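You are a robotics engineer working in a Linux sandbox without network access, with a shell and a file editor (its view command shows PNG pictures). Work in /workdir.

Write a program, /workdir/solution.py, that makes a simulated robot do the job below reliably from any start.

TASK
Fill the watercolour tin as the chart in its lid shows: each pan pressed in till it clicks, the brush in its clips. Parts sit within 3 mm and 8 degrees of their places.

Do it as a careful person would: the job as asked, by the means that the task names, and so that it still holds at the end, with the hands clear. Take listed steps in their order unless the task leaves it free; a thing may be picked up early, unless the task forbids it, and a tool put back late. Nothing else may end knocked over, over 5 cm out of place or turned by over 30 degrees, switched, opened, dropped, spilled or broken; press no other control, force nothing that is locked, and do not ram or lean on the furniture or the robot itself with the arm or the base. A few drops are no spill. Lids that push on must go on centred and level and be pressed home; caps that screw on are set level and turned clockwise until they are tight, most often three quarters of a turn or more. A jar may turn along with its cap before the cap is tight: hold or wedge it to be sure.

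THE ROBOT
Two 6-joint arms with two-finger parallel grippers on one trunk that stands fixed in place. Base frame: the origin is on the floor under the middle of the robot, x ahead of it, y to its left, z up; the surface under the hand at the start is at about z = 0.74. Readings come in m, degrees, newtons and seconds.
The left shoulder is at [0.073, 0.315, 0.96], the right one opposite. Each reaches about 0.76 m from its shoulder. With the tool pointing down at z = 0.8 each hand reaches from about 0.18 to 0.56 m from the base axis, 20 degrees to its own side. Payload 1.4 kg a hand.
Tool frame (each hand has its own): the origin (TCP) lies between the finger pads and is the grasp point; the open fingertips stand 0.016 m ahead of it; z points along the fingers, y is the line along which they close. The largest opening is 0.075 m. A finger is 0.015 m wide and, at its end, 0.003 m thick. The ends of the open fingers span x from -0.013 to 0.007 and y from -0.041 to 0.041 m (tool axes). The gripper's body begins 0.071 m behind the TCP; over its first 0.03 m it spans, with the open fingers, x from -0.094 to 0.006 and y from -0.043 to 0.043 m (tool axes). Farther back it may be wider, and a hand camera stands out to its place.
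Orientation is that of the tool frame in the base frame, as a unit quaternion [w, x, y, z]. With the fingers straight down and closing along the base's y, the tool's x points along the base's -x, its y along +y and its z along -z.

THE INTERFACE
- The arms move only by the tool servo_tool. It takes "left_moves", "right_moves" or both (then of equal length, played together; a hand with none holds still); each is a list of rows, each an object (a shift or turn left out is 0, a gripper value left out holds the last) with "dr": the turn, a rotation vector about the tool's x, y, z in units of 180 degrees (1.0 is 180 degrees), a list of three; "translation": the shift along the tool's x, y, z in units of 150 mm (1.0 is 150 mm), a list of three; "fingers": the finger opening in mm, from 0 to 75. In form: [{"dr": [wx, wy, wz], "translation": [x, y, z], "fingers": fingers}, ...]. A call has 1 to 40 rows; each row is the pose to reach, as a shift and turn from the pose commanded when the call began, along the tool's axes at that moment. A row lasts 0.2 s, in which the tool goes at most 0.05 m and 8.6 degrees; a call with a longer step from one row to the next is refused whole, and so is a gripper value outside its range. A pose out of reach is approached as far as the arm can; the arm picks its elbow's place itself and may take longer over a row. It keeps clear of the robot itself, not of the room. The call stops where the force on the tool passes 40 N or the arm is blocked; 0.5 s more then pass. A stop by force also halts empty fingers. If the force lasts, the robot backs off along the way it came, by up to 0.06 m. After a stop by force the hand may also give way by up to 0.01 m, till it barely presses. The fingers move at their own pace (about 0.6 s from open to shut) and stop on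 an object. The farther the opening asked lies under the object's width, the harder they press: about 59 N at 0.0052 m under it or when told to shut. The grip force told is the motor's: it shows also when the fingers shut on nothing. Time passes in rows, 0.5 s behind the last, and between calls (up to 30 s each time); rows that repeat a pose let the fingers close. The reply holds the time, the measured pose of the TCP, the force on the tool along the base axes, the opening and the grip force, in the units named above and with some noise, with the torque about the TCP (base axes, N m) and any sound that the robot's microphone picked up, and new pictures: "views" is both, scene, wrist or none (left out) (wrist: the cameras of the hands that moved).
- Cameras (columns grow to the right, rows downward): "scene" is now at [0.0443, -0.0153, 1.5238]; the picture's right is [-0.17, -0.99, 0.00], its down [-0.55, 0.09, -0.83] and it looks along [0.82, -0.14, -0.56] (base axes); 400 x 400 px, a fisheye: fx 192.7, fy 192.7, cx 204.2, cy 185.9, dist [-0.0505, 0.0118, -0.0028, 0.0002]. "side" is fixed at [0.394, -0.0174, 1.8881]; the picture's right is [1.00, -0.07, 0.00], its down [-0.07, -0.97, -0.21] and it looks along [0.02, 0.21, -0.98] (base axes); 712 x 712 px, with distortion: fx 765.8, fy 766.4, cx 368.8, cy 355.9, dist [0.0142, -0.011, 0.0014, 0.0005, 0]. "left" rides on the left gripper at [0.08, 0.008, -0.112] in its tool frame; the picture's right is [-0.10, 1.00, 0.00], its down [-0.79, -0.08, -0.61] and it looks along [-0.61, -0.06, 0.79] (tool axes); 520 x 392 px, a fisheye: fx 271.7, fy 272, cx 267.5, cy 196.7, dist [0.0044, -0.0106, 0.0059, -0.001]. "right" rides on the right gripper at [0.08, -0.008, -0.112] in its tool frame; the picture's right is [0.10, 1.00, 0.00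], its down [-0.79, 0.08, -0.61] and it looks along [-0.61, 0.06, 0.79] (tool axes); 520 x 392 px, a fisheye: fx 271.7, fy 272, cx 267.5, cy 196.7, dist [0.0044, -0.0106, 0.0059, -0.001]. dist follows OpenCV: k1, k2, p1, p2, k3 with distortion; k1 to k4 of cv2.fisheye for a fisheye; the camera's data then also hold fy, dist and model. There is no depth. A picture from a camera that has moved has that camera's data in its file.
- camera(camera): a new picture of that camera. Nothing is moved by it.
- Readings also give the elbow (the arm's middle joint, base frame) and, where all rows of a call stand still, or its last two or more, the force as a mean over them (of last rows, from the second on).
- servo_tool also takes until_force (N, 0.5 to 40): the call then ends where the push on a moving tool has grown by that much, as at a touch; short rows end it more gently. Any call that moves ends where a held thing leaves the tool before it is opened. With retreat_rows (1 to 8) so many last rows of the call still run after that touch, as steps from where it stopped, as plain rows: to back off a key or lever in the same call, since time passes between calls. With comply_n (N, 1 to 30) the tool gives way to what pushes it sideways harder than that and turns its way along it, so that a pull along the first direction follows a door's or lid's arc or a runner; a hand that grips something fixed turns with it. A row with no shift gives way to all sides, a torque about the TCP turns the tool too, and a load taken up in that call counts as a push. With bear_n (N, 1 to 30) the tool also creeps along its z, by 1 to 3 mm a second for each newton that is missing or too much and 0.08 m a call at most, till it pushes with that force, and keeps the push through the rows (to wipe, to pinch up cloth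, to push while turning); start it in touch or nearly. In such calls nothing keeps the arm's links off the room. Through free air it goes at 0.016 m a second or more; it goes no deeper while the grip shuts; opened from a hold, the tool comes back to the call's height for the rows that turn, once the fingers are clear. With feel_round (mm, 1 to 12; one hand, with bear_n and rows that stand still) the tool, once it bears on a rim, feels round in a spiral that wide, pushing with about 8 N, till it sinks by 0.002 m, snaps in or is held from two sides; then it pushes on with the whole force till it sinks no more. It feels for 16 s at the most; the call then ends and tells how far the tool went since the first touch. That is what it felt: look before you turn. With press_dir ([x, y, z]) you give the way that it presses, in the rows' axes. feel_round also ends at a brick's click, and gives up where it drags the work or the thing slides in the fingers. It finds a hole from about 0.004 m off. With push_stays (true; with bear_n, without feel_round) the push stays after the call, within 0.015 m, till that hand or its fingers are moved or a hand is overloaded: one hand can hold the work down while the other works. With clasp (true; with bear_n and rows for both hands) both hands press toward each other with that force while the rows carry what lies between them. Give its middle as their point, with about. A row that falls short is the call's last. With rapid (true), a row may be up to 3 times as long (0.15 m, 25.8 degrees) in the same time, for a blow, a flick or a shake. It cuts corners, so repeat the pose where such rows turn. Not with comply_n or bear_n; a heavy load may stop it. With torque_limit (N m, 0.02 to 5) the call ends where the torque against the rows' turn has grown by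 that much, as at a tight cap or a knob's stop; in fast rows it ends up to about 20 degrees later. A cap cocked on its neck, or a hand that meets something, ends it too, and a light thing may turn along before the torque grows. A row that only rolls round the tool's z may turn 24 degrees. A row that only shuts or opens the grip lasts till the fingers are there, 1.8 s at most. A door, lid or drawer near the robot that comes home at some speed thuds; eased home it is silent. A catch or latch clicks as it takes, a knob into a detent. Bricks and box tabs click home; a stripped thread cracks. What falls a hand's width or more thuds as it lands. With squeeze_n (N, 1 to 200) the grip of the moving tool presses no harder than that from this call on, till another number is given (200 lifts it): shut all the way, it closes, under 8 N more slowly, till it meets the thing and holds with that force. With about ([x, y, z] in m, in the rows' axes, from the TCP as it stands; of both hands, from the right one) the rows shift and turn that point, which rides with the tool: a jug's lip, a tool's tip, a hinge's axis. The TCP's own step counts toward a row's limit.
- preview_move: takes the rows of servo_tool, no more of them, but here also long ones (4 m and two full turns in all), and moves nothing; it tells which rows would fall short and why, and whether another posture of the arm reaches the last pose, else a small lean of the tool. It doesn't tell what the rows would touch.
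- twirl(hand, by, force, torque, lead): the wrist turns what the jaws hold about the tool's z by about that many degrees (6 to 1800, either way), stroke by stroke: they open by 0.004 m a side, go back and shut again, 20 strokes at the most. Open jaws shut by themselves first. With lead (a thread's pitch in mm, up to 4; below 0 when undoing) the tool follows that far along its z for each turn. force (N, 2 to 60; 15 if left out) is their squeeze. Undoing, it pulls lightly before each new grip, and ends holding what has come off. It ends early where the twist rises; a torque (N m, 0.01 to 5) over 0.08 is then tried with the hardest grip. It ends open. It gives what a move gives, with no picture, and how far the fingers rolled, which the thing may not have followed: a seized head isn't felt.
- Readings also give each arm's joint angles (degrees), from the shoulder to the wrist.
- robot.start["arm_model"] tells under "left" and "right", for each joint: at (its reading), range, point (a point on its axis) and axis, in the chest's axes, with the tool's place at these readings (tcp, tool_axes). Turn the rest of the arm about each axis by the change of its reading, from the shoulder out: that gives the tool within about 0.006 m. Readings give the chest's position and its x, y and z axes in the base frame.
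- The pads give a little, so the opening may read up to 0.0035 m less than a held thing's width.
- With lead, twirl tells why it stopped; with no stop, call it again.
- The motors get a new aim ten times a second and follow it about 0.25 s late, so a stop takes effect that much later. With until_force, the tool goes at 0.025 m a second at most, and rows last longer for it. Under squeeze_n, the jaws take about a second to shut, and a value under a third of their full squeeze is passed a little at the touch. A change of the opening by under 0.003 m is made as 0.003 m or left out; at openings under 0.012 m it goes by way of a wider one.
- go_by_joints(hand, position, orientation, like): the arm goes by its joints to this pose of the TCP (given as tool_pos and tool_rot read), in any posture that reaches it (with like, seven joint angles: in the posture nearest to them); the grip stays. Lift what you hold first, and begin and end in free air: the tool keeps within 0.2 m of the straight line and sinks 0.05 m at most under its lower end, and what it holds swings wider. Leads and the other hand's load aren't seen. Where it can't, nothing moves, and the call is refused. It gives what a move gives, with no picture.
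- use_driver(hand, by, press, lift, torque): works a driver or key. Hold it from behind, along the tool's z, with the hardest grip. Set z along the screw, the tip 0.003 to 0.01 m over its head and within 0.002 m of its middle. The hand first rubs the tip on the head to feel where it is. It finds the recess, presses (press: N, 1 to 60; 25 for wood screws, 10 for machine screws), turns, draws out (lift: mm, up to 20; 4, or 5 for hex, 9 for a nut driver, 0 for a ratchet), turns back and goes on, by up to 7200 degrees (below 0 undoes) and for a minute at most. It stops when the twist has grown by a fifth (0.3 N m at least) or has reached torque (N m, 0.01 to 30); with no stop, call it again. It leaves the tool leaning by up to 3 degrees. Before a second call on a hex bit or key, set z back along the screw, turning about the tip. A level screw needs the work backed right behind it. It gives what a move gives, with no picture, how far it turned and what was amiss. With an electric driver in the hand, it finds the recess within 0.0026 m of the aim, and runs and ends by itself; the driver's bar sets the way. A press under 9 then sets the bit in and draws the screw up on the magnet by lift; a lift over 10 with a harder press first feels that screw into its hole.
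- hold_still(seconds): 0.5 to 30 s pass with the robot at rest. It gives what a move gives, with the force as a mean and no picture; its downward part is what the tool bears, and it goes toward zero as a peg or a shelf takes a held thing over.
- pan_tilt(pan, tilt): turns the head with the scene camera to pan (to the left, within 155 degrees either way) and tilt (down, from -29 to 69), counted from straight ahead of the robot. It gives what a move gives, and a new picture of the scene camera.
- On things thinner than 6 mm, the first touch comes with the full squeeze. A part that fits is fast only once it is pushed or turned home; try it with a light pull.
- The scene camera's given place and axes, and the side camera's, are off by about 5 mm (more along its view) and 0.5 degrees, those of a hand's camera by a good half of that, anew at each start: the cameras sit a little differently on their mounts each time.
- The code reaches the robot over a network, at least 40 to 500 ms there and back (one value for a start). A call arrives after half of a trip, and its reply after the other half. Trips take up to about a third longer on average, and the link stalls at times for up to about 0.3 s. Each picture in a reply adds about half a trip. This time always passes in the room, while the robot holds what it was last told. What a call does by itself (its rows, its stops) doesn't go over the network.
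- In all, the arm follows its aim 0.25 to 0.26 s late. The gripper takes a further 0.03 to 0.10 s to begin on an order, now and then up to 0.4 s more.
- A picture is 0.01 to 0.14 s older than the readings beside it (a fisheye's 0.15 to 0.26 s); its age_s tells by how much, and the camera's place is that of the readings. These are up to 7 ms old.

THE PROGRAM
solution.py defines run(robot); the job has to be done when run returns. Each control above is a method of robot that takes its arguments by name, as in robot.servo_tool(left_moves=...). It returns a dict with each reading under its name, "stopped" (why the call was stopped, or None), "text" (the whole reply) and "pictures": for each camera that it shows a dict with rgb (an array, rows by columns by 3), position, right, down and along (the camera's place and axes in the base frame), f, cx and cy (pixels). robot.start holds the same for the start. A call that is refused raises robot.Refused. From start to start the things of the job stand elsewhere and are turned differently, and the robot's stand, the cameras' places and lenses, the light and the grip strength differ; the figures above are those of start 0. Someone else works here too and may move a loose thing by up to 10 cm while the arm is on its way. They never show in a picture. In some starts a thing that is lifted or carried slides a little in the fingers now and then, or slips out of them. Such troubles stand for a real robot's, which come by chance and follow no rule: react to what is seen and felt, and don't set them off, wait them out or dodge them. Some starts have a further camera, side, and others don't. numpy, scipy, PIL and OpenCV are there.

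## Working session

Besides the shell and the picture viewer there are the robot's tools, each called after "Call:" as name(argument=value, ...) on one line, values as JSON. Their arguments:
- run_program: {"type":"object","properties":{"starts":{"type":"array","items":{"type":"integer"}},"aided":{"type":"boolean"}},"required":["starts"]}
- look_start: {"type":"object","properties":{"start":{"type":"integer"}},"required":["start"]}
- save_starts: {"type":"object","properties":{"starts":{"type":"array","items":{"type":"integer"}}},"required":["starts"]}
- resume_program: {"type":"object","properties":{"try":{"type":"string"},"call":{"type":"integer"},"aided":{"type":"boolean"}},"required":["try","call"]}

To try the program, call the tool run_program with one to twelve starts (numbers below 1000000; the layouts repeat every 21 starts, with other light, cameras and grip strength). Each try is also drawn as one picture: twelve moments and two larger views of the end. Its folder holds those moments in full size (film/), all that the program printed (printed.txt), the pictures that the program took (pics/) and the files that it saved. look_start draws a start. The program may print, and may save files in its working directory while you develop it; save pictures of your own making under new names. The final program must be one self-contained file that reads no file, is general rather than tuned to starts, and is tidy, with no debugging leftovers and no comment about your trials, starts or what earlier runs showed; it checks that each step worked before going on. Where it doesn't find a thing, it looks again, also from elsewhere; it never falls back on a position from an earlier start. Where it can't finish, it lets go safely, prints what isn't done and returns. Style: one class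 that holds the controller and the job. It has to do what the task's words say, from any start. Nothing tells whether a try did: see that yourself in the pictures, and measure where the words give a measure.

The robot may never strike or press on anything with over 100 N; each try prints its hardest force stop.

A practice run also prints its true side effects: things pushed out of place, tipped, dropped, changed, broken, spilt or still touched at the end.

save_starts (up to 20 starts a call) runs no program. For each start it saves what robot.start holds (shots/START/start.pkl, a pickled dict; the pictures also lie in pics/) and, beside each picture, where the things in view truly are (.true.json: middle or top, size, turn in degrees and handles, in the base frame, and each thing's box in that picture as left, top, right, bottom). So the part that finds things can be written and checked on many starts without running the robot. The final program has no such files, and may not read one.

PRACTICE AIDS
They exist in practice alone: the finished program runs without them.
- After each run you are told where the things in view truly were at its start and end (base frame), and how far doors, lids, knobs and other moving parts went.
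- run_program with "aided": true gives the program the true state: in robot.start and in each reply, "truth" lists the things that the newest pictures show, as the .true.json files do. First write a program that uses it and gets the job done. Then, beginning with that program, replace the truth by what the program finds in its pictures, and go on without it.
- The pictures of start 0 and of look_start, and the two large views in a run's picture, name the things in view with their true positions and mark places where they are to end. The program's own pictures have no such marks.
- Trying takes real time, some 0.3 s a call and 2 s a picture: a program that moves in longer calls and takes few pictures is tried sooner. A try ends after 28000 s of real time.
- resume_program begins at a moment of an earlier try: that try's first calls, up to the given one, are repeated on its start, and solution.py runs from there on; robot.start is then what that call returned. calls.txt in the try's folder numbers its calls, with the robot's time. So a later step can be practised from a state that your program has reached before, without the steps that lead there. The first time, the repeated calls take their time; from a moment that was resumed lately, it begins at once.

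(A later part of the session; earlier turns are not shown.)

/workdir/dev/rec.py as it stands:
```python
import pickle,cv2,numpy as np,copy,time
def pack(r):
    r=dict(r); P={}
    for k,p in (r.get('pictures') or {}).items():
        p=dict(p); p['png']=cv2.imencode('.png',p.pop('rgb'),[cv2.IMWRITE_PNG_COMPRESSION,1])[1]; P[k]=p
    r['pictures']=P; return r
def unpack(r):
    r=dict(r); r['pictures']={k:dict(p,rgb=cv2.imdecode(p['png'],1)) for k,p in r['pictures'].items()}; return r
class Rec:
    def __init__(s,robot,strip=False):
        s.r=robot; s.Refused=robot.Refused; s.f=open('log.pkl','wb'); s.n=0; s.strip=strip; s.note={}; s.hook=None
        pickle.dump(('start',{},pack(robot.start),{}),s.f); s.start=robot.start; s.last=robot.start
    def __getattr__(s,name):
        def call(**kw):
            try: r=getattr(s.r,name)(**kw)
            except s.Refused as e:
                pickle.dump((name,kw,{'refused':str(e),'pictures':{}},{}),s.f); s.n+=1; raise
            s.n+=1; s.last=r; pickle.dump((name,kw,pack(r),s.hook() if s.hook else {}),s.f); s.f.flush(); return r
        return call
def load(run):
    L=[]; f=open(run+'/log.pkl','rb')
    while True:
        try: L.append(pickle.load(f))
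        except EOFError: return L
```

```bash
        away, leans = point - place(self.base[self.hand]), np.arange(lean, 66, 3) * DEG
        poses = (shift(point) @ spin(2, np.arctan2(away[1], away[0])) @ spin(1, -leans)
                 @ spin(2, np.clip(roll, -105 * DEG, 105 * DEG)) @ DOWN @ shift(np.outer(-0.14 / np.cos(leans), UP)))
        q = self.reach(self.hand, poses)
        fine = (leeway(q) > 6 * DEG) & (clearance(poses, hand_balls(0.075), ROBOT_BODY).min(1) > 0.02)
        if not fine.any():
            raise RuntimeError("there is no way to look at that place")
        self.travel(self.lifted(q[fine.argmax()]), fingers=None if self.load else fingers, picture=True)
        return self.view()

    def find_mount(self):
        """Measure where the working hand's camera sits, from its view of the fingers against the table."""
        side, best = 1 if self.hand == "left" else -1, 0.5
        for spot in ((0.36, 0.36 * side), (0.36, 0.22 * side), (0.42, 0.42 * side)):
            views = [self.look_at(spot, lean=10)]
            self.play([self.aim[self.hand]] * 4, 0.02, picture=True)
            mount, share = fit_mount(views + [self.view()], CAMERA_MOUNT[self.hand])
            if share > best:
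                self.mount[self.hand], best = mount, share
            if share > 0.75:
                return

    def loosen_tin(self, distance, pose=None):
        """Allow for the tin having moved about this far, or having gone to a new pose."""
        self.doubt[-3:, -3:] += np.diag([distance, distance, 10 * distance]) ** 2
        if pose is not None:
            self.state[-3:] = pose[0, 3], pose[1, 3], np.arctan2(pose[1, 0], pose[0, 0])

    def see_tin(self, view, search=False):
        """The tin's pose as the view has it, or None. What the view shows also calibrates the arm and reads the chart."""
        fit = track_tin(view, self.tin)
        if search or (fit.shown > 110 and not fit.good):
            fits = [fit] + [track_tin(view, guess) for guess in search_tin(view)]
            fit = max(fits, key=lambda fit: fit.count * fit.sure)
        if not fit.good or (search and not fit.sure):
            return None
        hand, q, seen = self.hand, self.joints(self.hand), inverse(view.pose) @ fit.pose
        noise = np.linalg.inv(fit.stiffness) + ARM_NOISE

        def residuals(state):
            return untwist(inverse(self.tool(hand, q, state) @ self.mount[hand] @ seen) @ tin_pose(state))

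        if not self.learn(residuals, noise, 25):
            if not fit.sure:
                return None
            self.loosen_tin(0.03, fit.pose)
            if not self.learn(residuals, noise, 50):
                return None
        view.pose = self.tool(hand) @ self.mount[hand]
        tin = self.tin @ twist(-ARM_NOISE @ np.linalg.solve(noise, residuals(self.state)))
        if unit(place(view.pose) - place(tin @ CARD)) @ (tin @ CARD)[:3, 2] > 0.3 and not self.tries.any():
            self.chart += paint_costs(view, tin @ SQUARES)
        return tin

    def find_tin(self):
        """Look for the tin around its last place, then where the head sees it."""
        for attempt, roll in enumerate((0, 60, -60, 0, 90, -90)):
            if attempt % 2:
                self.use_head()
            if self.see_tin(self.look_at(place(self.tin), roll * DEG), True) is not None:
                return
        raise RuntimeError("the tin is not to be found")

    def use_head(self):
        """Get the hands out of the way and look for the tin and the table's far edge with the head."""
        hand = self.hand
        self.use(None)
        view = self.head_view()
        self.edge = far_edge(view)
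        self.loosen_tin(0.03, search_tin(view)[0])
        self.use(hand)

    def on_table(self, points):
        return (points[:, 0] > self.edge - 0.42) & (points[:, 0] < self.edge) & (np.abs(points[:, 1]) < 0.6)

    def mask_tin(self, view):
        for pose, half in tin_boxes(self.tin):
            cover(view, apply(inverse(view.pose) @ pose, grid(np.linspace(-1, 1, 7), (-1, 0, 1), (-1, 1)) * (half + 0.001)), 1)

    def take_stock(self, view, around=None):
        """Note the pans and the brush that the view shows, or just those around a point."""
        def wanted(points):
            return self.on_table(points) & (True if around is None else norm(points - around) < 0.13)

        self.see_tin(view)
        self.mask_tin(view)
        for sighting in find_pans(view, wanted):
            line = unit(place(sighting.pose) - place(view.pose))
            offs = [place(pan.pose) - place(sighting.pose) for pan in self.pans]
            same = [pan for pan, off in zip(self.pans, offs) if norm(np.cross(off, line)) < 0.011 and norm(off) < 0.025]
            if not same:
                same = [SimpleNamespace(half=PAN, turns=PAN_TURNS, pose=sighting.pose, sightings=[])]
                self.pans += same
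            self.note(same[0], sighting)
        fit = find_brush(view, wanted) if BRUSH_SLOT not in self.seated else None
        if fit:
            distance = norm(place(fit.pose) - place(view.pose))
            if not self.brush or distance < self.brush.distance or norm(place(fit.pose) - place(self.brush.pose)) > 0.045:
                self.brush = SimpleNamespace(half=BRUSH, turns=BRUSH_TURNS, pose=fit.pose, distance=distance)

    def note(self, pan, sighting):
        """Add a sighting to what is known of a pan."""
        pan.sightings = pan.sightings[-6:] + [sighting]
        pose, sightings = fuse(pan.sightings)
        pan.pose, pan.colour = nearest_turn(pose, PAN_TURNS, pan.pose), sum(s.colour for s in sightings)
        eye = place(sighting.view.pose)
        line = unit(place(sightings[-1].pose) - eye)
        pan.pose[:3, 3] = eye + line * (line @ (place(pose) - eye))

    def measure(self, thing, view):
        """Bring a thing's pose up to date from a close view."""
        if thing is self.brush:
            fit = track_brush(view, thing.pose, (1e-5, 1e-5, 0.1, 0.006, 0.006, 0.006))
            if fit.sides < 30 or not fit.ends:
                self.brush = None
                raise RuntimeError("the brush is not where it was")
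            thing.pose = fit.pose
            return
        sightings = judge_pans(view, refit_pan(view, thing.pose)[None])
        sightings += find_pans(view, lambda points: norm(points - place(thing.pose)) < 0.02)
        sightings = [s for s in sightings if is_pan(s) and norm(place(s.pose) - place(thing.pose)) < 0.015]
        if not sightings:
            self.pans.remove(thing)
            raise RuntimeError("a pan is not where it was")
        self.note(thing, min(sightings, key=lambda s: s.cost))

    def check_load(self, view=None):
        """Make sure that the fingers still hold their load, see how it sits in them, and mask it."""
        load = self.load
        if abs(self.reply[self.hand + "_finger_gap"] + 0.001 - width(load, inverse(load.held))) > 0.004:
            raise RuntimeError("the fingers do not hold the thing")
        if view is None:
            return
        tool = self.tool(self.hand)
        cover(view, apply(inverse(view.pose) @ tool @ load.held, CORNERS * (load.half + 0.002)), 1)

    # ------------------------------------------------------------ planning

    def obstacles(self, but):
        """Everything that the hand must not touch on its way to a thing, as boxes."""
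        room = [(shift((0.5, 0, TABLE - 0.103)), np.array([1, 1, 0.1])),
                (shift((self.edge + 0.195, 0, 0.5)), np.array([0.2, 1, 0.352]))]
        tin = [(self.tin @ pose, half) for pose, half in TIN_PARTS] + tin_boxes(self.tin)[1:]
        seated = [(self.tin @ GOALS[slot], BRUSH if slot == BRUSH_SLOT else PAN) for slot in self.seated]
        loose = [(thing.pose, thing.half) for thing in self.pans + [self.brush] if thing and thing is not but]
        return ROBOT_BODY + room + tin + seated + loose

    def rate(self, hand, thing, poses, grasps, extra=0.0, pressing=False):
        """The cost of each grasp (last axis) at each pose of a thing: the lower, the more room and the better the view."""
        tools = poses[..., None, :, :] @ grasps
        q = self.reach(hand, tools)
        slant = np.arccos(np.clip(tools[..., 2, :3] @ (0.55, 0, -0.835), -1, 1)) / DEG
        cost = extra + 3 * np.exp(-np.abs(leeway(q)) / (5 * DEG)) + (np.maximum(slant - 35, 0) / 20) ** 2
        cost = np.where(leeway(q) > 3 * DEG, cost, np.inf)
        cost[cost > np.sort(cost, None)[:300][-1]] = np.inf
        boxes, widths = self.obstacles(thing), np.array([width(thing, grasp) for grasp in grasps])
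        for size in np.unique(widths):
            these = np.isfinite(cost) & (widths == size)
            balls = hand_balls(size + 0.011)
            path = self.tool(hand, rise(q[these][:, None], np.array([0, 0.012, 0.03, 0.055, 0.085, 0.12])))
            room = clearance(path, balls, boxes).min(1)
            fingers, body = room[:, balls[:, 2] > -0.07].min(1), room[:, balls[:, 2] <= -0.07].min(1)
            cost[these] += np.where((fingers > -0.001) & (body > 0.001),
                                    3 * np.exp(-fingers / 0.002) + 8 * np.exp(-body / 0.005), np.inf)
        if pressing:
            these = np.isfinite(cost)
            lead = -18 * jacobian(self.base[hand], q[these])[:, 2] / STIFFNESS
            free = clearance(forward(self.base[hand], q[these] + lead), hand_balls(0.03), ROBOT_BODY).min(1) > 0
            cost[these] += np.where(free, norm(lead[:, 3:] / (6 * DEG)) ** 2 + (lead[:, 1] / (7 * DEG)) ** 4, np.inf)
        return cost

    def grasps(self, thing, pose):
        """The grasps for a thing that lies at a pose, in its own frame, and what speaks against each."""
        if thing is self.brush:
            return BRUSH_GRASPS, 0.0
        if pose[2, 2] > 0.57:
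            return PAN_GRASPS, 1.5 * np.abs(PAN_GRASPS[:, 0, 1])
        axis = np.abs(pose[2, :3]).argmax()
        up = np.eye(3)[axis] * np.sign(pose[2, axis])
        across = np.eye(3)[axis - 1]
        return frame(np.stack([across, np.cross(up, across), up], 1)) @ DEEP_GRASPS, 0.0

    def stops(self, thing, goal):
        """Poses on the free table where a thing can be set down, and the cost of taking it from each to its goal."""
        spots = grid(self.edge - np.array([0.33, 0.295]), np.arange(-0.3, 0.31, 0.05), [TABLE + thing.half[2]])
        room = clearance(shift(spots + 0.02 * UP), np.zeros((1, 4)), self.obstacles(thing)[4:])[:, 0]
        stops = (shift(spots[room > thing.half.max() + 0.02])[:, None] @ spin(2, np.arange(0, 360, 30) * DEG)).reshape(-1, 4, 4)
        grasps, extra = self.grasps(thing, np.eye(4))
        onward = np.full(len(stops), 30.0)
        for hand in self.base:
            put = self.rate(hand, thing, goal @ thing.turns, grasps, extra, True).min(0)
            best = np.argsort(put)[:2]
            onward = np.minimum(onward, self.rate(hand, thing, stops[:, None] @ thing.turns, grasps[best], put[best]).min((1, 2)))
        return stops, onward

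    def plan(self, thing, slot):
        """The best hand, grasp and pose to set the thing at: in its slot, or on the table to be taken anew from there.

        If the thing is in the hand already, only the pose is left to choose.
        """
        goal, offers, plans = shift(0.003 * UP) @ self.tin @ GOALS[slot], [], []
        if thing is self.load:
            offers.append((self.hand, inverse(thing.held)[None], np.zeros(1)))
        else:
            grasps, extra = self.grasps(thing, thing.pose)
            for hand in self.base:
                take = self.rate(hand, thing, thing.pose @ thing.turns, grasps, extra + 0.3 * (hand != self.hand))
                offers.append((hand, thing.turns[take.argmin(0)] @ grasps, take.min(0)))

        def consider(hand, grasps, poses, cost, final):
            *where, which = np.unravel_index(cost.argmin(), cost.shape)
            plans.append(SimpleNamespace(cost=cost.min(), hand=hand, grasp=grasps[which], pose=poses[tuple(where)], final=final))

        for hand, grasps, take in offers:
            poses = goal @ thing.turns
            consider(hand, grasps, poses, self.rate(hand, thing, poses, grasps, take, True), True)
        if min(plan.cost for plan in plans) > 8:
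            stops, onward = self.stops(thing, goal)
            postures = POSTURES[:1 if thing is self.brush else None]
            leans = spin(0, postures[:, 0] * DEG) @ spin(1, postures[:, 1] * DEG)
            leans[:, 2, 3] = np.abs(leans[:, 2, :3]) @ thing.half - thing.half[2] + 0.0015
            poses = stops[:, None, None] @ leans[:, None] @ thing.turns
            for hand, grasps, take in offers if len(stops) else []:
                best = np.argsort(take)[:16]
                extra = 4 + onward[:, None, None, None] + postures[:, 2, None, None] + take[best]
                consider(hand, grasps[best], poses, self.rate(hand, thing, poses, grasps[best], extra), False)
        plan = min(plans, key=lambda plan: plan.cost)
        if not np.isfinite(plan.cost):
            raise RuntimeError("there is no way to take the thing to its place")
        return plan

    def colours(self):
        """The paint that the chart shows for each well."""
        return linear_sum_assignment(self.chart)[1]

    def assign(self):
        """The loose thing for each slot that is still empty, as far as it is known."""
        colours = list(self.colours())
        left = [paint for paint in range(WHITE) if paint not in [colours[slot] for slot in self.seated - {BRUSH_SLOT}]]
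        costs = np.array([pan.colour - pan.colour.min() for pan in self.pans]).reshape(-1, WHITE)
        certainty = np.sort(costs, 1)[:, 1]
        gains = 3 + 0.2 * np.minimum(certainty, 25)[:, None] - costs[:, left] + 0.1 * np.isin(left, colours)
        pairs = [(i, left[k]) for i, k in zip(*linear_sum_assignment(np.maximum(gains, 0), True)) if gains[i, k] > 0]
        known = [paint for i, paint in pairs if certainty[i] > 2.5]
        no_doubt = not self.lookouts or all(paint in known or paint in colours for paint in left)
        things = {colours.index(paint): self.pans[i] for i, paint in pairs if paint in colours and (paint in known or no_doubt)}
        if self.brush and BRUSH_SLOT not in self.seated:
            things[BRUSH_SLOT] = self.brush
        return things

    # ------------------------------------------------------------ the steps of the job

    def prepare(self):
        """Calibrate the cameras and the arms on the tin, read its chart and look over the table."""
        for hand in self.base:
            self.anchor(hand)
            side = 1 if hand == "left" else -1
            reference = backward(self.base[hand], shift((0.44, 0.3 * side, 0.79)) @ DOWN)
            self.learn(lambda state: place(self.tool(hand, reference, state)) - (0.44, 0.3 * side, 0.792), 0.0025 ** 2 * np.eye(3))
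            self.use(hand)
            self.find_mount()
        self.use_head()
        for hand in reversed(self.base):
            self.use(hand)
            self.find_tin()
            for roll, lean, along in ((75, 0, 0.04), (0, 28, 0), (-75, 0, -0.04)):
                self.see_tin(self.look_at(place(self.tin @ shift((along, 0, 0))), roll * DEG, lean))
            for x, y in ((0.1, 0.13), (0.24, 0.13), (0.24, 0.29), (0.1, 0.29)):
                self.take_stock(self.look_at((self.edge - x, y if hand == "left" else -y)))
        for roll, along in grid((-100, -50, 0, 50, 100), (-0.05, 0.05)):
            if np.sort(self.chart, 1)[:, 1].min() > 7:
                break
            self.use("left" if self.tin[1, 3] > 0 else "right")
            self.see_tin(self.look_at(place(self.tin @ shift((along, 0.03, 0))), roll * DEG))
        self.plan_search(place(self.tin))

    def plan_search(self, near):
        """List the places to look at for a missing thing, the nearest first."""
        places = grid(self.edge - np.array([0.08, 0.21, 0.34]), np.arange(-0.4, 0.41, 0.16), (0, 80, -80))
        self.lookouts = sorted(places, key=lambda at: norm(at[:2] - near[:2]) + 0.15 * (at[2] != 0))

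    def fetch(self, slot, thing):
        """Take a thing into the fingers, measuring it again and again on the way down."""
        plan = self.plan(thing, slot)
        self.use(plan.hand)
        view = self.look_at(place(thing.pose), self.reach(self.hand, thing.pose @ plan.grasp)[5])
        self.take_stock(view, place(thing.pose))
        if slot == BRUSH_SLOT:
            thing = self.brush
        elif thing.sightings[-1].view is not view:
            self.measure(thing, view)
        plan = self.plan(thing, slot)
        self.use(plan.hand)
        held = inverse(plan.grasp)
        self.travel(rise(self.reach(self.hand, thing.pose @ plan.grasp), 0.03), picture=True,
                    fingers=width(thing, plan.grasp) + 0.012)
        for count, height in enumerate((0.012, 0, 0, 0, 0, None)):
            before = thing.pose
            self.measure(thing, self.view())
            if self.assign().get(slot) is not thing or norm(untwist(inverse(before) @ thing.pose)[:3]) > 15 * DEG:
                raise RuntimeError("the thing looks different from close by")
            off = inverse(self.tool(self.hand)) @ thing.pose
            if height is None or (count > 1 and norm(place(off) - place(held)) < 0.0012):
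                break
            self.step(thing.pose, held, height, picture=True)
        self.grip(0)
        thing.held = shift(-off[1, 3] * np.eye(3)[1]) @ off
        self.load = thing
        self.check_load()
        return thing

    def deliver(self, slot, thing):
        """Carry the thing to its slot and press it home, or set it down on the way for another grasp."""
        plan = self.plan(thing, slot)
        view = self.look_at(place(plan.pose), self.reach(self.hand, plan.pose @ plan.grasp)[5])
        self.check_load(view)
        self.loosen_tin(0.001)
        if not plan.final:
            self.take_stock(view, place(plan.pose))
        elif self.see_tin(view) is None:
            self.find_tin()
        plan = self.plan(thing, slot)
        self.travel(rise(self.reach(self.hand, plan.pose @ plan.grasp), 0.025), picture=plan.final)
        if not plan.final:
            self.step(plan.pose, thing.held, 0.008)
            self.step(plan.pose, thing.held)
            return self.let_go()
        for count in range(7):
            view = self.view()
            self.check_load(view)
            tin = self.see_tin(view)
            goal = nearest_turn((self.tin if tin is None else tin) @ GOALS[slot], thing.turns, plan.pose)
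            off = place(self.tool(self.hand) @ thing.held) - place(goal)
            if count == 6 or (count and norm(off[:2]) < 0.0006 + 0.0001 * count):
                break
            self.step(goal, thing.held, 0.008, picture=True)
        self.step(goal, thing.held, 0.001)
        self.check_load()
        if self.press():
            self.seated.add(slot)
        self.let_go()

    def let_go(self):
        """Open the fingers a little and forget where the load was, so that it is looked for anew."""
        load, self.load = self.load, None
        pose = self.tool(self.hand) @ load.held
        self.grip(self.reply[self.hand + "_finger_gap"] + 0.009)
        if load is self.brush:
            self.brush = None
        else:
            self.pans.remove(load)
        self.plan_search(place(pose))
        self.lookouts.insert(0, np.r_[place(pose)[:2], 0])

    def recover(self):
        """After a failed step: let go, lift the hand and settle its aim."""
        if self.load:
            self.let_go()
        self.follow(self.climb(self.joints(self.hand)))
        self.anchor(self.hand)

    def advance(self):
        """Do the next piece of work. Tells whether there was any."""
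        empty = [slot for slot in range(len(GOALS)) if slot not in self.seated and self.tries[slot] < 7]
        things = self.assign()
        ready = [slot for slot in empty if slot in things and (slot != BRUSH_SLOT or len(empty) == 1 or not self.lookouts)]
        if ready:
            slot = min(ready, key=lambda slot: (self.tries[slot], things[slot].pose[1, 3] * (1 if self.hand == "right" else -1) > 0))
            self.tries[slot] += 1
            self.plan_search(place(things[slot].pose))
            self.deliver(slot, self.fetch(slot, things[slot]))
        elif empty and self.lookouts:
            x, y, roll = self.lookouts.pop(0)
            if abs(y) > 0.1:
                self.use("left" if y > 0 else "right")
            self.take_stock(self.look_at((x, y), roll * DEG))
        else:
            return False
        return True

    def run(self):
        self.prepare()
        for _ in range(150):
            try:
                if not self.advance():
                    break
            except RuntimeError as trouble:
                print("Trying again:", trouble)
                self.recover()
        self.use(None)
        print("seated", sorted(self.seated))


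def run(robot):
    Job(robot).run()
E
cat > dev/dbg.py <<'E'
import time,sys,functools
from p4 import *
import rec
np.set_printoptions(suppress=True,linewidth=220,precision=1)
PN='gamboge cadmium crimson mauve cobalt viridian umber lampblack'.split(); PN=[n+' pan' for n in PN]+['travel brush']
class Dbg(Job):
    def __init__(s,r):
        super().__init__(r); s.T={}; s.tag=''; s.slot=None; s.t0=time.process_time()
        r.hook=lambda:dict(qc={h:v.copy() for h,v in s.aim.items()},tag=s.tag,state=s.state.copy(),mount=dict(s.mount),hand=s.hand,slot=s.slot,held=s.load.held.copy() if s.load else None,seated=set(s.seated))
    def say(s,*a): print('%3d'%s.robot.n,*a,flush=True)
    def truth(s,n):
        s.T.update({t['name']:t for t in s.reply.get('truth',[])}); return s.T.get(n)
    def err(s,pose):
        t=s.truth(PN[s.slot])
        return '' if not t else 'err %s tilt %.0f/%d'%((place(pose)-t['centre'])*1e3,np.degrees(np.arccos(np.clip(pose[2,2],-1,1))),t['tilt'])
    def rel(s):
        t,w=s.truth(PN[s.slot]),s.truth('watercolour tin')
        if not t or not w: return ''
        T=shift([*w['centre'][:2],TABLE])@spin(2,w['yaw']*DEG)@GOALS[s.slot]
        return 'true %s yaw %d tilt %d'%(apply(inverse(T),[t['centre']])[0]*1e3,(t['yaw']-w['yaw']+90)%180-90,t['tilt'])
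    def play(s,*a,**k):
        try: super().play(*a,**k)
        finally:
            s.truth('')
            if s.reply.get('heard'): s.say('   heard',s.reply['heard'])
            f=s.reply[s.hand+'_contact_force']
            if s.tag=='press' or norm(f)>12: s.say('   F',f,s.tag,s.reply[s.hand+'_tool_pos'][2])
    def prepare(s):
        s.tag='prep'; super().prepare(); s.say('edge %.3f'%s.edge,'tin',s.state[-3:]*(1e3,1e3,1/DEG),'chart',s.colours(),np.sort(s.chart,1)[:,1].min(),'cpu %.0f'%(time.process_time()-s.t0))
        for h in s.base: s.say(h,s.state[ARM_STATE[h]]/ARM_UNITS)
        s.say(' '.join('%s%d:%.0f(%.0f,%.0f)'%(NAMES[p.colour.argmin()][:3],len(p.sightings),np.sort(p.colour)[1]-p.colour.min(),*place(p.pose)[:2]*1e3) for p in s.pans),'brush',s.brush and place(s.brush.pose)*1e3)
    def plan(s,thing,slot):
        p=super().plan(thing,slot); q=s.reach(p.hand,p.pose@p.grasp); g=(p.pose@p.grasp)
        s.say('  plan',p.hand,'final' if p.final else 'stop','%.1f'%p.cost,'pitch %.0f'%np.degrees(-np.arcsin(g[2,0])),'w %.0f'%(width(thing,p.grasp)*1e3),q/DEG); return p
    def fetch(s,slot,thing):
        s.slot=slot; s.tag='fetch'; s.say('FETCH',PN[slot],'t=%.0f'%s.reply['time']); r=super().fetch(slot,thing); s.say('  held',place(r.held)*1e3,'gap',s.reply[s.hand+'_finger_gap']); return r
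    def deliver(s,slot,thing):
        s.tag='deliver'; super().deliver(slot,thing); s.say('  DONE' if slot in s.seated else '  left',PN[slot])
    def measure(s,thing,view):
        super().measure(thing,view); s.say('  meas',s.err(thing.pose),'rel',place(inverse(s.tool(s.hand))@thing.pose)*1e3,'misfit %.3f'%thing.sightings[-1].misfit if thing is not s.brush else '')
    def step(s,target,held,height=0.,**k):
        super().step(target,held,height,**k); P=s.tool(s.hand)@held
        s.say('  step %.0f'%(height*1e3),(place(P)-place(target)-height*UP)*1e3,untwist(inverse(target)@P)[:3]/DEG,s.rel() if s.load and k.get('picture') else '')
    def press(s):
        s.tag='press'
        try: return super().press()
        finally: s.tag='after'
    def see_tin(s,view,search=False):
        a=s.tin; r=super().see_tin(view,search)
        if r is None and (search or s.tag=='deliver'): s.say('  no tin',search)
        elif norm(place(a)-place(s.tin))>.004: s.say('  tin moved',(place(s.tin)-place(a))*1e3)
        return r
    def take_stock(s,view,around=None):
        n=len(s.pans); super().take_stock(view,around)
        if s.tag!='prep' and (around is None or len(s.pans)!=n): s.say('  stock',place(view.pose)*1e3,['%s(%.0f,%.0f)'%(NAMES[p.colour.argmin()][:3],*place(p.pose)[:2]*1e3) for p in s.pans[n:]])
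    def recover(s): s.tag='recover'; s.say('RECOVER'); super().recover()
def run(robot):
    j=Dbg(rec.Rec(robot)); j.run(); j.say('t=%.0f cpu %.0f'%(j.reply['time'],time.process_time()-j.t0))
E
cat > solution.py <<'E'
import sys,os; sys.path.insert(0,'/workdir/dev'); os.environ['OPENBLAS_NUM_THREADS']='1'
import dbg
def run(robot): dbg.run(robot)
E
cat > dev/t7.py <<'E'
from data import *
from p4 import *
import cam,time,sys
EDGE=[.69,.675,.639,.639,.648,.645,.643,.68,.642,.635,.605,.645,.594,.643,.597,.642,.645,.639,.693,.695,.685]
PN='gamboge cadmium crimson mauve cobalt viridian umber lampblack'.split()
for n in (map(int,sys.argv[1:]) if sys.argv[1:] else range(21)):
    S=pickle.load(open(f'/workdir/shots/{n}/start.pkl','rb')); j=Job(SimpleNamespace(start=S)); j.state[:]=0; j.edge=EDGE[n]
    T=cam.truth(n); j.loosen_tin(0,tinpose(T['watercolour tin'])); t0=time.time()
    P={k[:-4]:SimpleNamespace(half=PAN,turns=PAN_TURNS,pose=truepose(t)@spin(1,np.pi/2*(t['tilt']>80))) for k,t in T.items() if k.endswith(' pan')}
    j.pans=list(P.values()); j.brush=SimpleNamespace(half=BRUSH,turns=BRUSH_TURNS,pose=truepose(T['travel brush'])); s='%2d '%n
    for i,t in enumerate([P.get(k) for k in PN]+[j.brush]):
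        if t is None: s+='     ?      '; continue
        if i==8: j.seated=set(range(8))
        try: p=j.plan(t,i); s+='%s%s%s%+3.0f%5.1f '%(p.hand[0],' ' if p.final else 'S',' ' if width(t,p.grasp)>.025 else 'x',np.degrees(-np.arcsin((t.pose@p.grasp)[2,0])),p.cost)+'|'
        except RuntimeError: s+='    NONE    |'
    print(s,'%.0fs'%(time.time()-t0),flush=True)
E
python3 dev/t7.py
```

```text
 0 l   +5  1.3 |    NONE    |l  +20  3.0 |rS +25  8.4 |l  +15  2.2 |l  +15  2.9 |rS  +5  7.9 |l  +25  5.2 |l x +9  4.6 | 3s
 1 l x+20  6.9 |r   +5  1.1 |r  +20  4.5 |r  +10  2.0 |lS  -0  5.6 |lS +10  7.2 |r  +20  3.6 |lS  -0  9.5 |r x+10  3.5 | 4s
 2 l  +20  4.8 |rS -30  7.4 |l  +15  2.2 |r   +5  1.4 |l  +20  3.3 |l   +5  1.1 |r  +10  1.4 |l   +5  1.0 |r x +5  4.1 | 2s
 3 l  +15  2.8 |r  -20  5.6 |l  +10  1.6 |r  -25  7.1 |l  +10  1.8 |l   +5  1.2 |rS +20  7.9 |l  +20  3.2 |r x -4  7.8 | 1s
 4 lS  +5  5.5 |r   +5  1.4 |l  -10  4.5 |r  +20  3.5 |l x+20  6.3 |l  +20  3.4 |r  +25  5.7 |l   +5  1.8 |r x +5  4.3 | 2s
 5 l  +15  2.3 |r x+20  5.5 |lSx-10 10.3 |rSx-15 10.4 |l   +5  1.1 |l   +5  1.2 |r   +5  1.2 |l   +5  1.0 |r x +5  3.8 | 2s
 6 l   +5  0.8 |r  +20  3.3 |l x +5  2.7 |r   -5  4.0 |l   +5  1.0 |l   -0  1.6 |l   -0  2.4 |l   +5  1.2 |l x +4  3.4 | 1s
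 7 l   +5  1.1 |r  +20  3.5 |l   +5  1.3 |r  +30  7.8 |l  +10  1.6 |l  +20  4.2 |rS +15  8.5 |lS -15  9.3 |l x +8  5.6 | 2s
 8 l  +20  3.8 |r   +5  1.0 |l  +15  2.3 |r x +5  2.9 |l   +5  1.5 |l  +10  1.8 |r   +5  1.2 |l   +5  1.3 |r x +5  3.4 | 1s
 9 l  +25  6.5 |r   +5  1.0 |l  +20  3.4 |r  +15  2.4 |r  +10  1.3 |l   +5  1.4 |r   +5  1.2 |l   +5  1.2 |r x -0  3.8 | 1s
10 l   +5  1.5 |r   +5  0.8 |l  +10  1.6 |r   +5  0.9 |r   -0  2.1 |l   +5  1.4 |r  +10  1.2 |l  +10  1.9 |r x +5  3.1 | 1s
11 l  +15  1.9 |r  +10  1.9 |l   +5  1.1 |r  +20  3.5 |l   +5  1.4 |l  +10  1.6 |rS -25  6.4 |l  +20  3.6 |r x +5  4.3 | 1s
12 l   +5  1.0 |r   +5  1.0 |l   +5  1.2 |r  +10  1.2 |r   +5  2.3 |l  +20  4.9 |r   +5  1.1 |l  +25  5.5 |r x -0  3.6 | 1s
13 rS -40  8.3 |r   +5  1.2 |l   +5  1.6 |r  +10  1.6 |l   +5  2.0 |lSx-20 11.5 |rS -35 10.1 |l  -10  3.3 |r x+10  4.0 | 4s
14 l  +10  1.5 |r   +5  1.2 |l  +15  2.8 |r   +5  1.1 |r  +10  1.2 |l  +30  7.4 |r   +5  1.0 |r   +5  1.0 |r x +0  3.6 | 1s
15 l  +30  7.4 |rS +25 22.4 |l  +20  3.5 |r  +25  5.3 |l  +10  1.6 |l   +5  1.7 |r  +15  2.3 |l   +5  1.6 |r x+15  5.4 | 1s
16 l   +5  1.0 |rSx+25  9.4 |lSx-10 11.1 |l  +20  3.1 |l   +5  1.5 |l  +10  1.7 |rS  -0  8.3 |l  +20  4.7 |l x +4  3.9 | 3s
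17 l  +15  1.9 |r   +5  1.0 |l   +5  1.6 |r   +5  1.1 |l x+30 10.8 |l   -0  1.8 |r  +10  1.8 |l   +5  1.4 |r x +5  3.4 | 1s
18 l  +30  8.0 |r  +15  2.3 |l  +20  4.2 |r   +5  1.5 |l  +10  2.1 |l  +30  7.5 |r  -10  4.4 |l   -0  3.1 |r x +5  3.8 | 1s
19 l x+20  5.6 |rSx+25 11.6 |l  +20  4.0 |r x+20  4.5 |l   +5  1.8 |l   +5  1.7 |r   -0  2.5 |l   +5  1.5 |r x+10  3.6 | 1s
20 l x+25  7.5 |r  +25  5.5 |l x+20  6.0 |r  +10  1.6 |l x+25  6.9 |lS +20  7.0 |r   +5  1.1 |r  +25  4.4 |r x+10  3.8 | 1s
```

```bash
cd /workdir/dev; wc -l p1.py p2.py p3.py p4.py dbg.py rec.py; cat p1.py
```

```text
  177 p1.py
  234 p2.py
  364 p3.py
  620 p4.py
   58 dbg.py
   24 rec.py
 1477 total
from types import SimpleNamespace

import cv2
import numpy as np
from scipy.optimize import linear_sum_assignment
from scipy.spatial.transform import Rotation

DEG = np.pi / 180
UP = np.array([0.0, 0.0, 1.0])
TABLE = 0.74
SAFE_HEIGHT = 0.872


# ---------------------------------------------------------------- geometry

def frame(rotation=np.eye(3), origin=(0, 0, 0)):
    """Homogeneous transform(s) from rotation(s) and origin(s)."""
    rotation, origin = np.asarray(rotation, float), np.asarray(origin, float)
    T = np.zeros(np.broadcast_shapes(rotation.shape[:-2], origin.shape[:-1]) + (4, 4))
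    T[..., :3, :3], T[..., :3, 3], T[..., 3, 3] = rotation, origin, 1
    return T


def shift(origin):
    return frame(origin=origin)


def spin(axis, angle):
    """Rotation(s) about a coordinate axis."""
    angle = np.asarray(angle, float)
    T = np.tile(np.eye(4), angle.shape + (1, 1))
    i, j = (axis + 1) % 3, (axis + 2) % 3
    T[..., i, i] = T[..., j, j] = np.cos(angle)
    T[..., j, i], T[..., i, j] = np.sin(angle), -np.sin(angle)
    return T


def twist(x):
    """Transform(s) from six numbers: a rotation vector and a shift."""
    x = np.asarray(x, float)
    turns = Rotation.from_rotvec(x[..., :3].reshape(-1, 3)).as_matrix()
    return frame(turns.reshape(x.shape[:-1] + (3, 3)), x[..., 3:])


def untwist(T):
    turns = Rotation.from_matrix(T[..., :3, :3].reshape(-1, 3, 3)).as_rotvec()
    return np.concatenate([turns.reshape(T.shape[:-2] + (3,)), T[..., :3, 3]], -1)


def inverse(T):
    back = np.swapaxes(T[..., :3, :3], -1, -2)
    return frame(back, -(back @ T[..., :3, 3:])[..., 0])


def apply(T, points):
    """Points (n, 3) through transform(s) T."""
    return np.asarray(points, float) @ np.swapaxes(T[..., :3, :3], -1, -2) + T[..., None, :3, 3]


def place(T):
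    return T[..., :3, 3]


def norm(v):
    return np.linalg.norm(v, axis=-1)


def unit(v):
    return v / (norm(v)[..., None] + 1e-12)


def grid(*axes):
    """All combinations of the values given, one a row."""
    return np.stack(np.meshgrid(*axes, indexing="ij"), -1).reshape(-1, len(axes)).astype(float)


# ---------------------------------------------------------------- the arms

DOWN = frame(np.diag([-1, 1, -1]))
SHOULDER = {"left": (0.06, 0.3, 0), "right": (0.06, -0.3, 0)}
JOINT_SIGN = {"left": np.array([-1, 1, 1, 1, 1, 1]), "right": np.array([1, 1, 1, 1, -1, -1])}
JOINT_ZERO = np.array([0, 0, 90, 90, 90, 0])
JOINT_LOW = np.array([-100, -88, -64, -178, -88, -118]) * DEG
JOINT_HIGH = np.array([100, 118, 85, -2, 88, 118]) * DEG
STIFFNESS = np.array([80, 80, 80, 10, 10, 10])
PLAY = np.array([0.2, 0.05, 0.03, 0.13, 0.15, 0.09]) * DEG
DEAD_BAND = np.array([0.4, 1.3, 0.8, 1.0, 0.8, 0.8]) * DEG
HIP, UPPER_ARM, FOREARM, WRIST_DROP = 0.02, 0.264, (0.245, 0, 0.06), 0.074
WRIST_TO_TOOL = (0.044, 0, 0.1664)


def forward(base, q):
    """Tool pose(s) for joint angles q."""
    T = base @ spin(2, q[..., 0]) @ shift((HIP, 0, 0)) @ spin(1, q[..., 1]) @ shift((0, 0, UPPER_ARM))
    T = T @ spin(1, q[..., 2]) @ shift(FOREARM) @ spin(1, q[..., 3]) @ shift((0, 0, -WRIST_DROP))
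    return T @ spin(0, q[..., 4]) @ spin(2, q[..., 5]) @ DOWN @ shift(WRIST_TO_TOOL)


def backward(base, T):
    """Joint angles for tool pose(s) T; out of reach, the elbow lies beyond its limit."""
    wrist = inverse(base) @ T @ shift(np.negative(WRIST_TO_TOOL)) @ DOWN
    x, y, z = np.moveaxis(place(wrist), -1, 0)
    swing = np.arctan2(y, x)
    M = spin(2, -swing) @ wrist
    lean = np.arctan2(M[..., 0, 2], M[..., 2, 2])
    out, z = np.hypot(x, y) - HIP + WRIST_DROP * np.sin(lean), z + WRIST_DROP * np.cos(lean)
    fore = np.hypot(FOREARM[0], FOREARM[2])
    bend = np.arccos(np.clip((out ** 2 + z ** 2 - UPPER_ARM ** 2 - fore ** 2) / (2 * UPPER_ARM * fore), -1, 1))
    lift = np.arctan2(out, z) - np.arctan2(fore * np.sin(bend), UPPER_ARM + fore * np.cos(bend))
    elbow = bend - np.arctan2(FOREARM[0], FOREARM[2])
    return np.stack([swing, lift, elbow, lean - lift - elbow, -np.arcsin(np.clip(M[..., 1, 2], -1, 1)),
                     np.arctan2(M[..., 1, 0], M[..., 1, 1])], -1)


def leeway(q):
    """How far joint angles stay from their limits."""
    return np.minimum(q - JOINT_LOW, JOINT_HIGH - q).min(-1)


def rise(q, height):
    """Joint angles that lift the hand almost straight up, by turning the shoulder against the wrist."""
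    wrist = 1j * UPPER_ARM * np.exp(-1j * q[..., 1]) + complex(*FOREARM[::2]) * np.exp(-1j * (q[..., 1] + q[..., 2]))
    angle = np.arcsin(np.clip((wrist.imag + height) / np.abs(wrist), -0.9, 0.9)) - np.angle(wrist)
    return np.clip(q + angle[..., None] * (0, -1, 0, 1, 0, 0), JOINT_LOW + 3 * DEG, JOINT_HIGH - 3 * DEG)


def usual_lag(q):
    """How far each joint's aim lies from the joint while it turns backwards (first row) and forwards."""
    reach = norm(place(forward(np.eye(4), q))[:2])
    return (np.outer((-1, 1), (0.62, 0.6 + 2.6 * reach, 0.95, 1.45, 1.1, 0.9)) - (0, 0.25, 0, 0, 0, 0)) * DEG


def jacobian(base, q):
    """How the tool point moves with each joint."""
    points = place(forward(base, q[..., None, :] + np.vstack([np.zeros(6), 1e-5 * np.eye(6)])))
    return np.swapaxes(points[..., 1:, :] - points[..., :1, :], -1, -2) / 1e-5


def hand_balls(gap):
    """The hand as balls in the tool frame: centres and radii."""
    balls = []
    for z in (0.016, 0.011, 0.004, -0.005, -0.016, -0.03, -0.045, -0.06):
        thick = np.interp(-z, (-0.016, 0.01, 0.05), (0.0025, 0.0065, 0.02))
        back = z - 0.02
        for x in np.linspace(back + thick / 2, 0.0065 - thick / 2, 3 if z > 0.01 else 5):
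            balls += [(x, side * (gap + thick) / 2, z - thick / 2, thick / 2 + 0.0004) for side in (-1, 1)]
    balls += [(x, y, -0.088, 0.019) for x in (-0.078, -0.055, -0.032, -0.009) for y in (-0.03, 0, 0.03)]
    balls += [(-0.044, 0, -0.125, 0.052), (-0.044, 0, -0.19, 0.06), (0.02, 0, -0.125, 0.012),
              (0.05, 0, -0.125, 0.012), (0.087, 0, -0.121, 0.024)]
    return np.array(balls)


def clearance(poses, balls, boxes):
    """The distance from each ball, carried at each pose, to the nearest of the boxes (pose, half size)."""
    centres = apply(poses, balls[:, :3])
    least = np.full(centres.shape[:-1], np.inf)
    for pose, half in boxes:
        outside = np.abs(apply(inverse(pose), centres)) - half
        least = np.minimum(least, norm(np.maximum(outside, 0)))
    return least - balls[:, 3]


def pinches(yaws, pitches, depth):
    """Tool poses that pinch a thing at its middle from above, the fingertips reaching down to z = depth."""
    yaw, pitch = grid(yaws, pitches).T * DEG
    tools = spin(2, yaw) @ DOWN @ spin(1, -pitch) @ shift(np.outer(np.sin(pitch), (-0.005, 0, 0)) - (0.001, 0, 0.0135))
    tips = apply(tools, [(0.0065, 0, 0.016), (-0.004, 0, 0.016)])[..., 2].min(1)
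    return shift(np.outer(depth - tips, UP)) @ tools


LID = shift((0, 0.046, 0.013)) @ spin(0, 68 * DEG)


def tin_boxes(tin):
    """The tin's tray and lid as boxes."""
    return [(tin @ shift((0, 0, 0.0065)), np.array([0.103, 0.0465, 0.0065])),
            (tin @ LID @ shift((0, 0.047, -0.004)), np.array([0.103, 0.047, 0.005]))]
```

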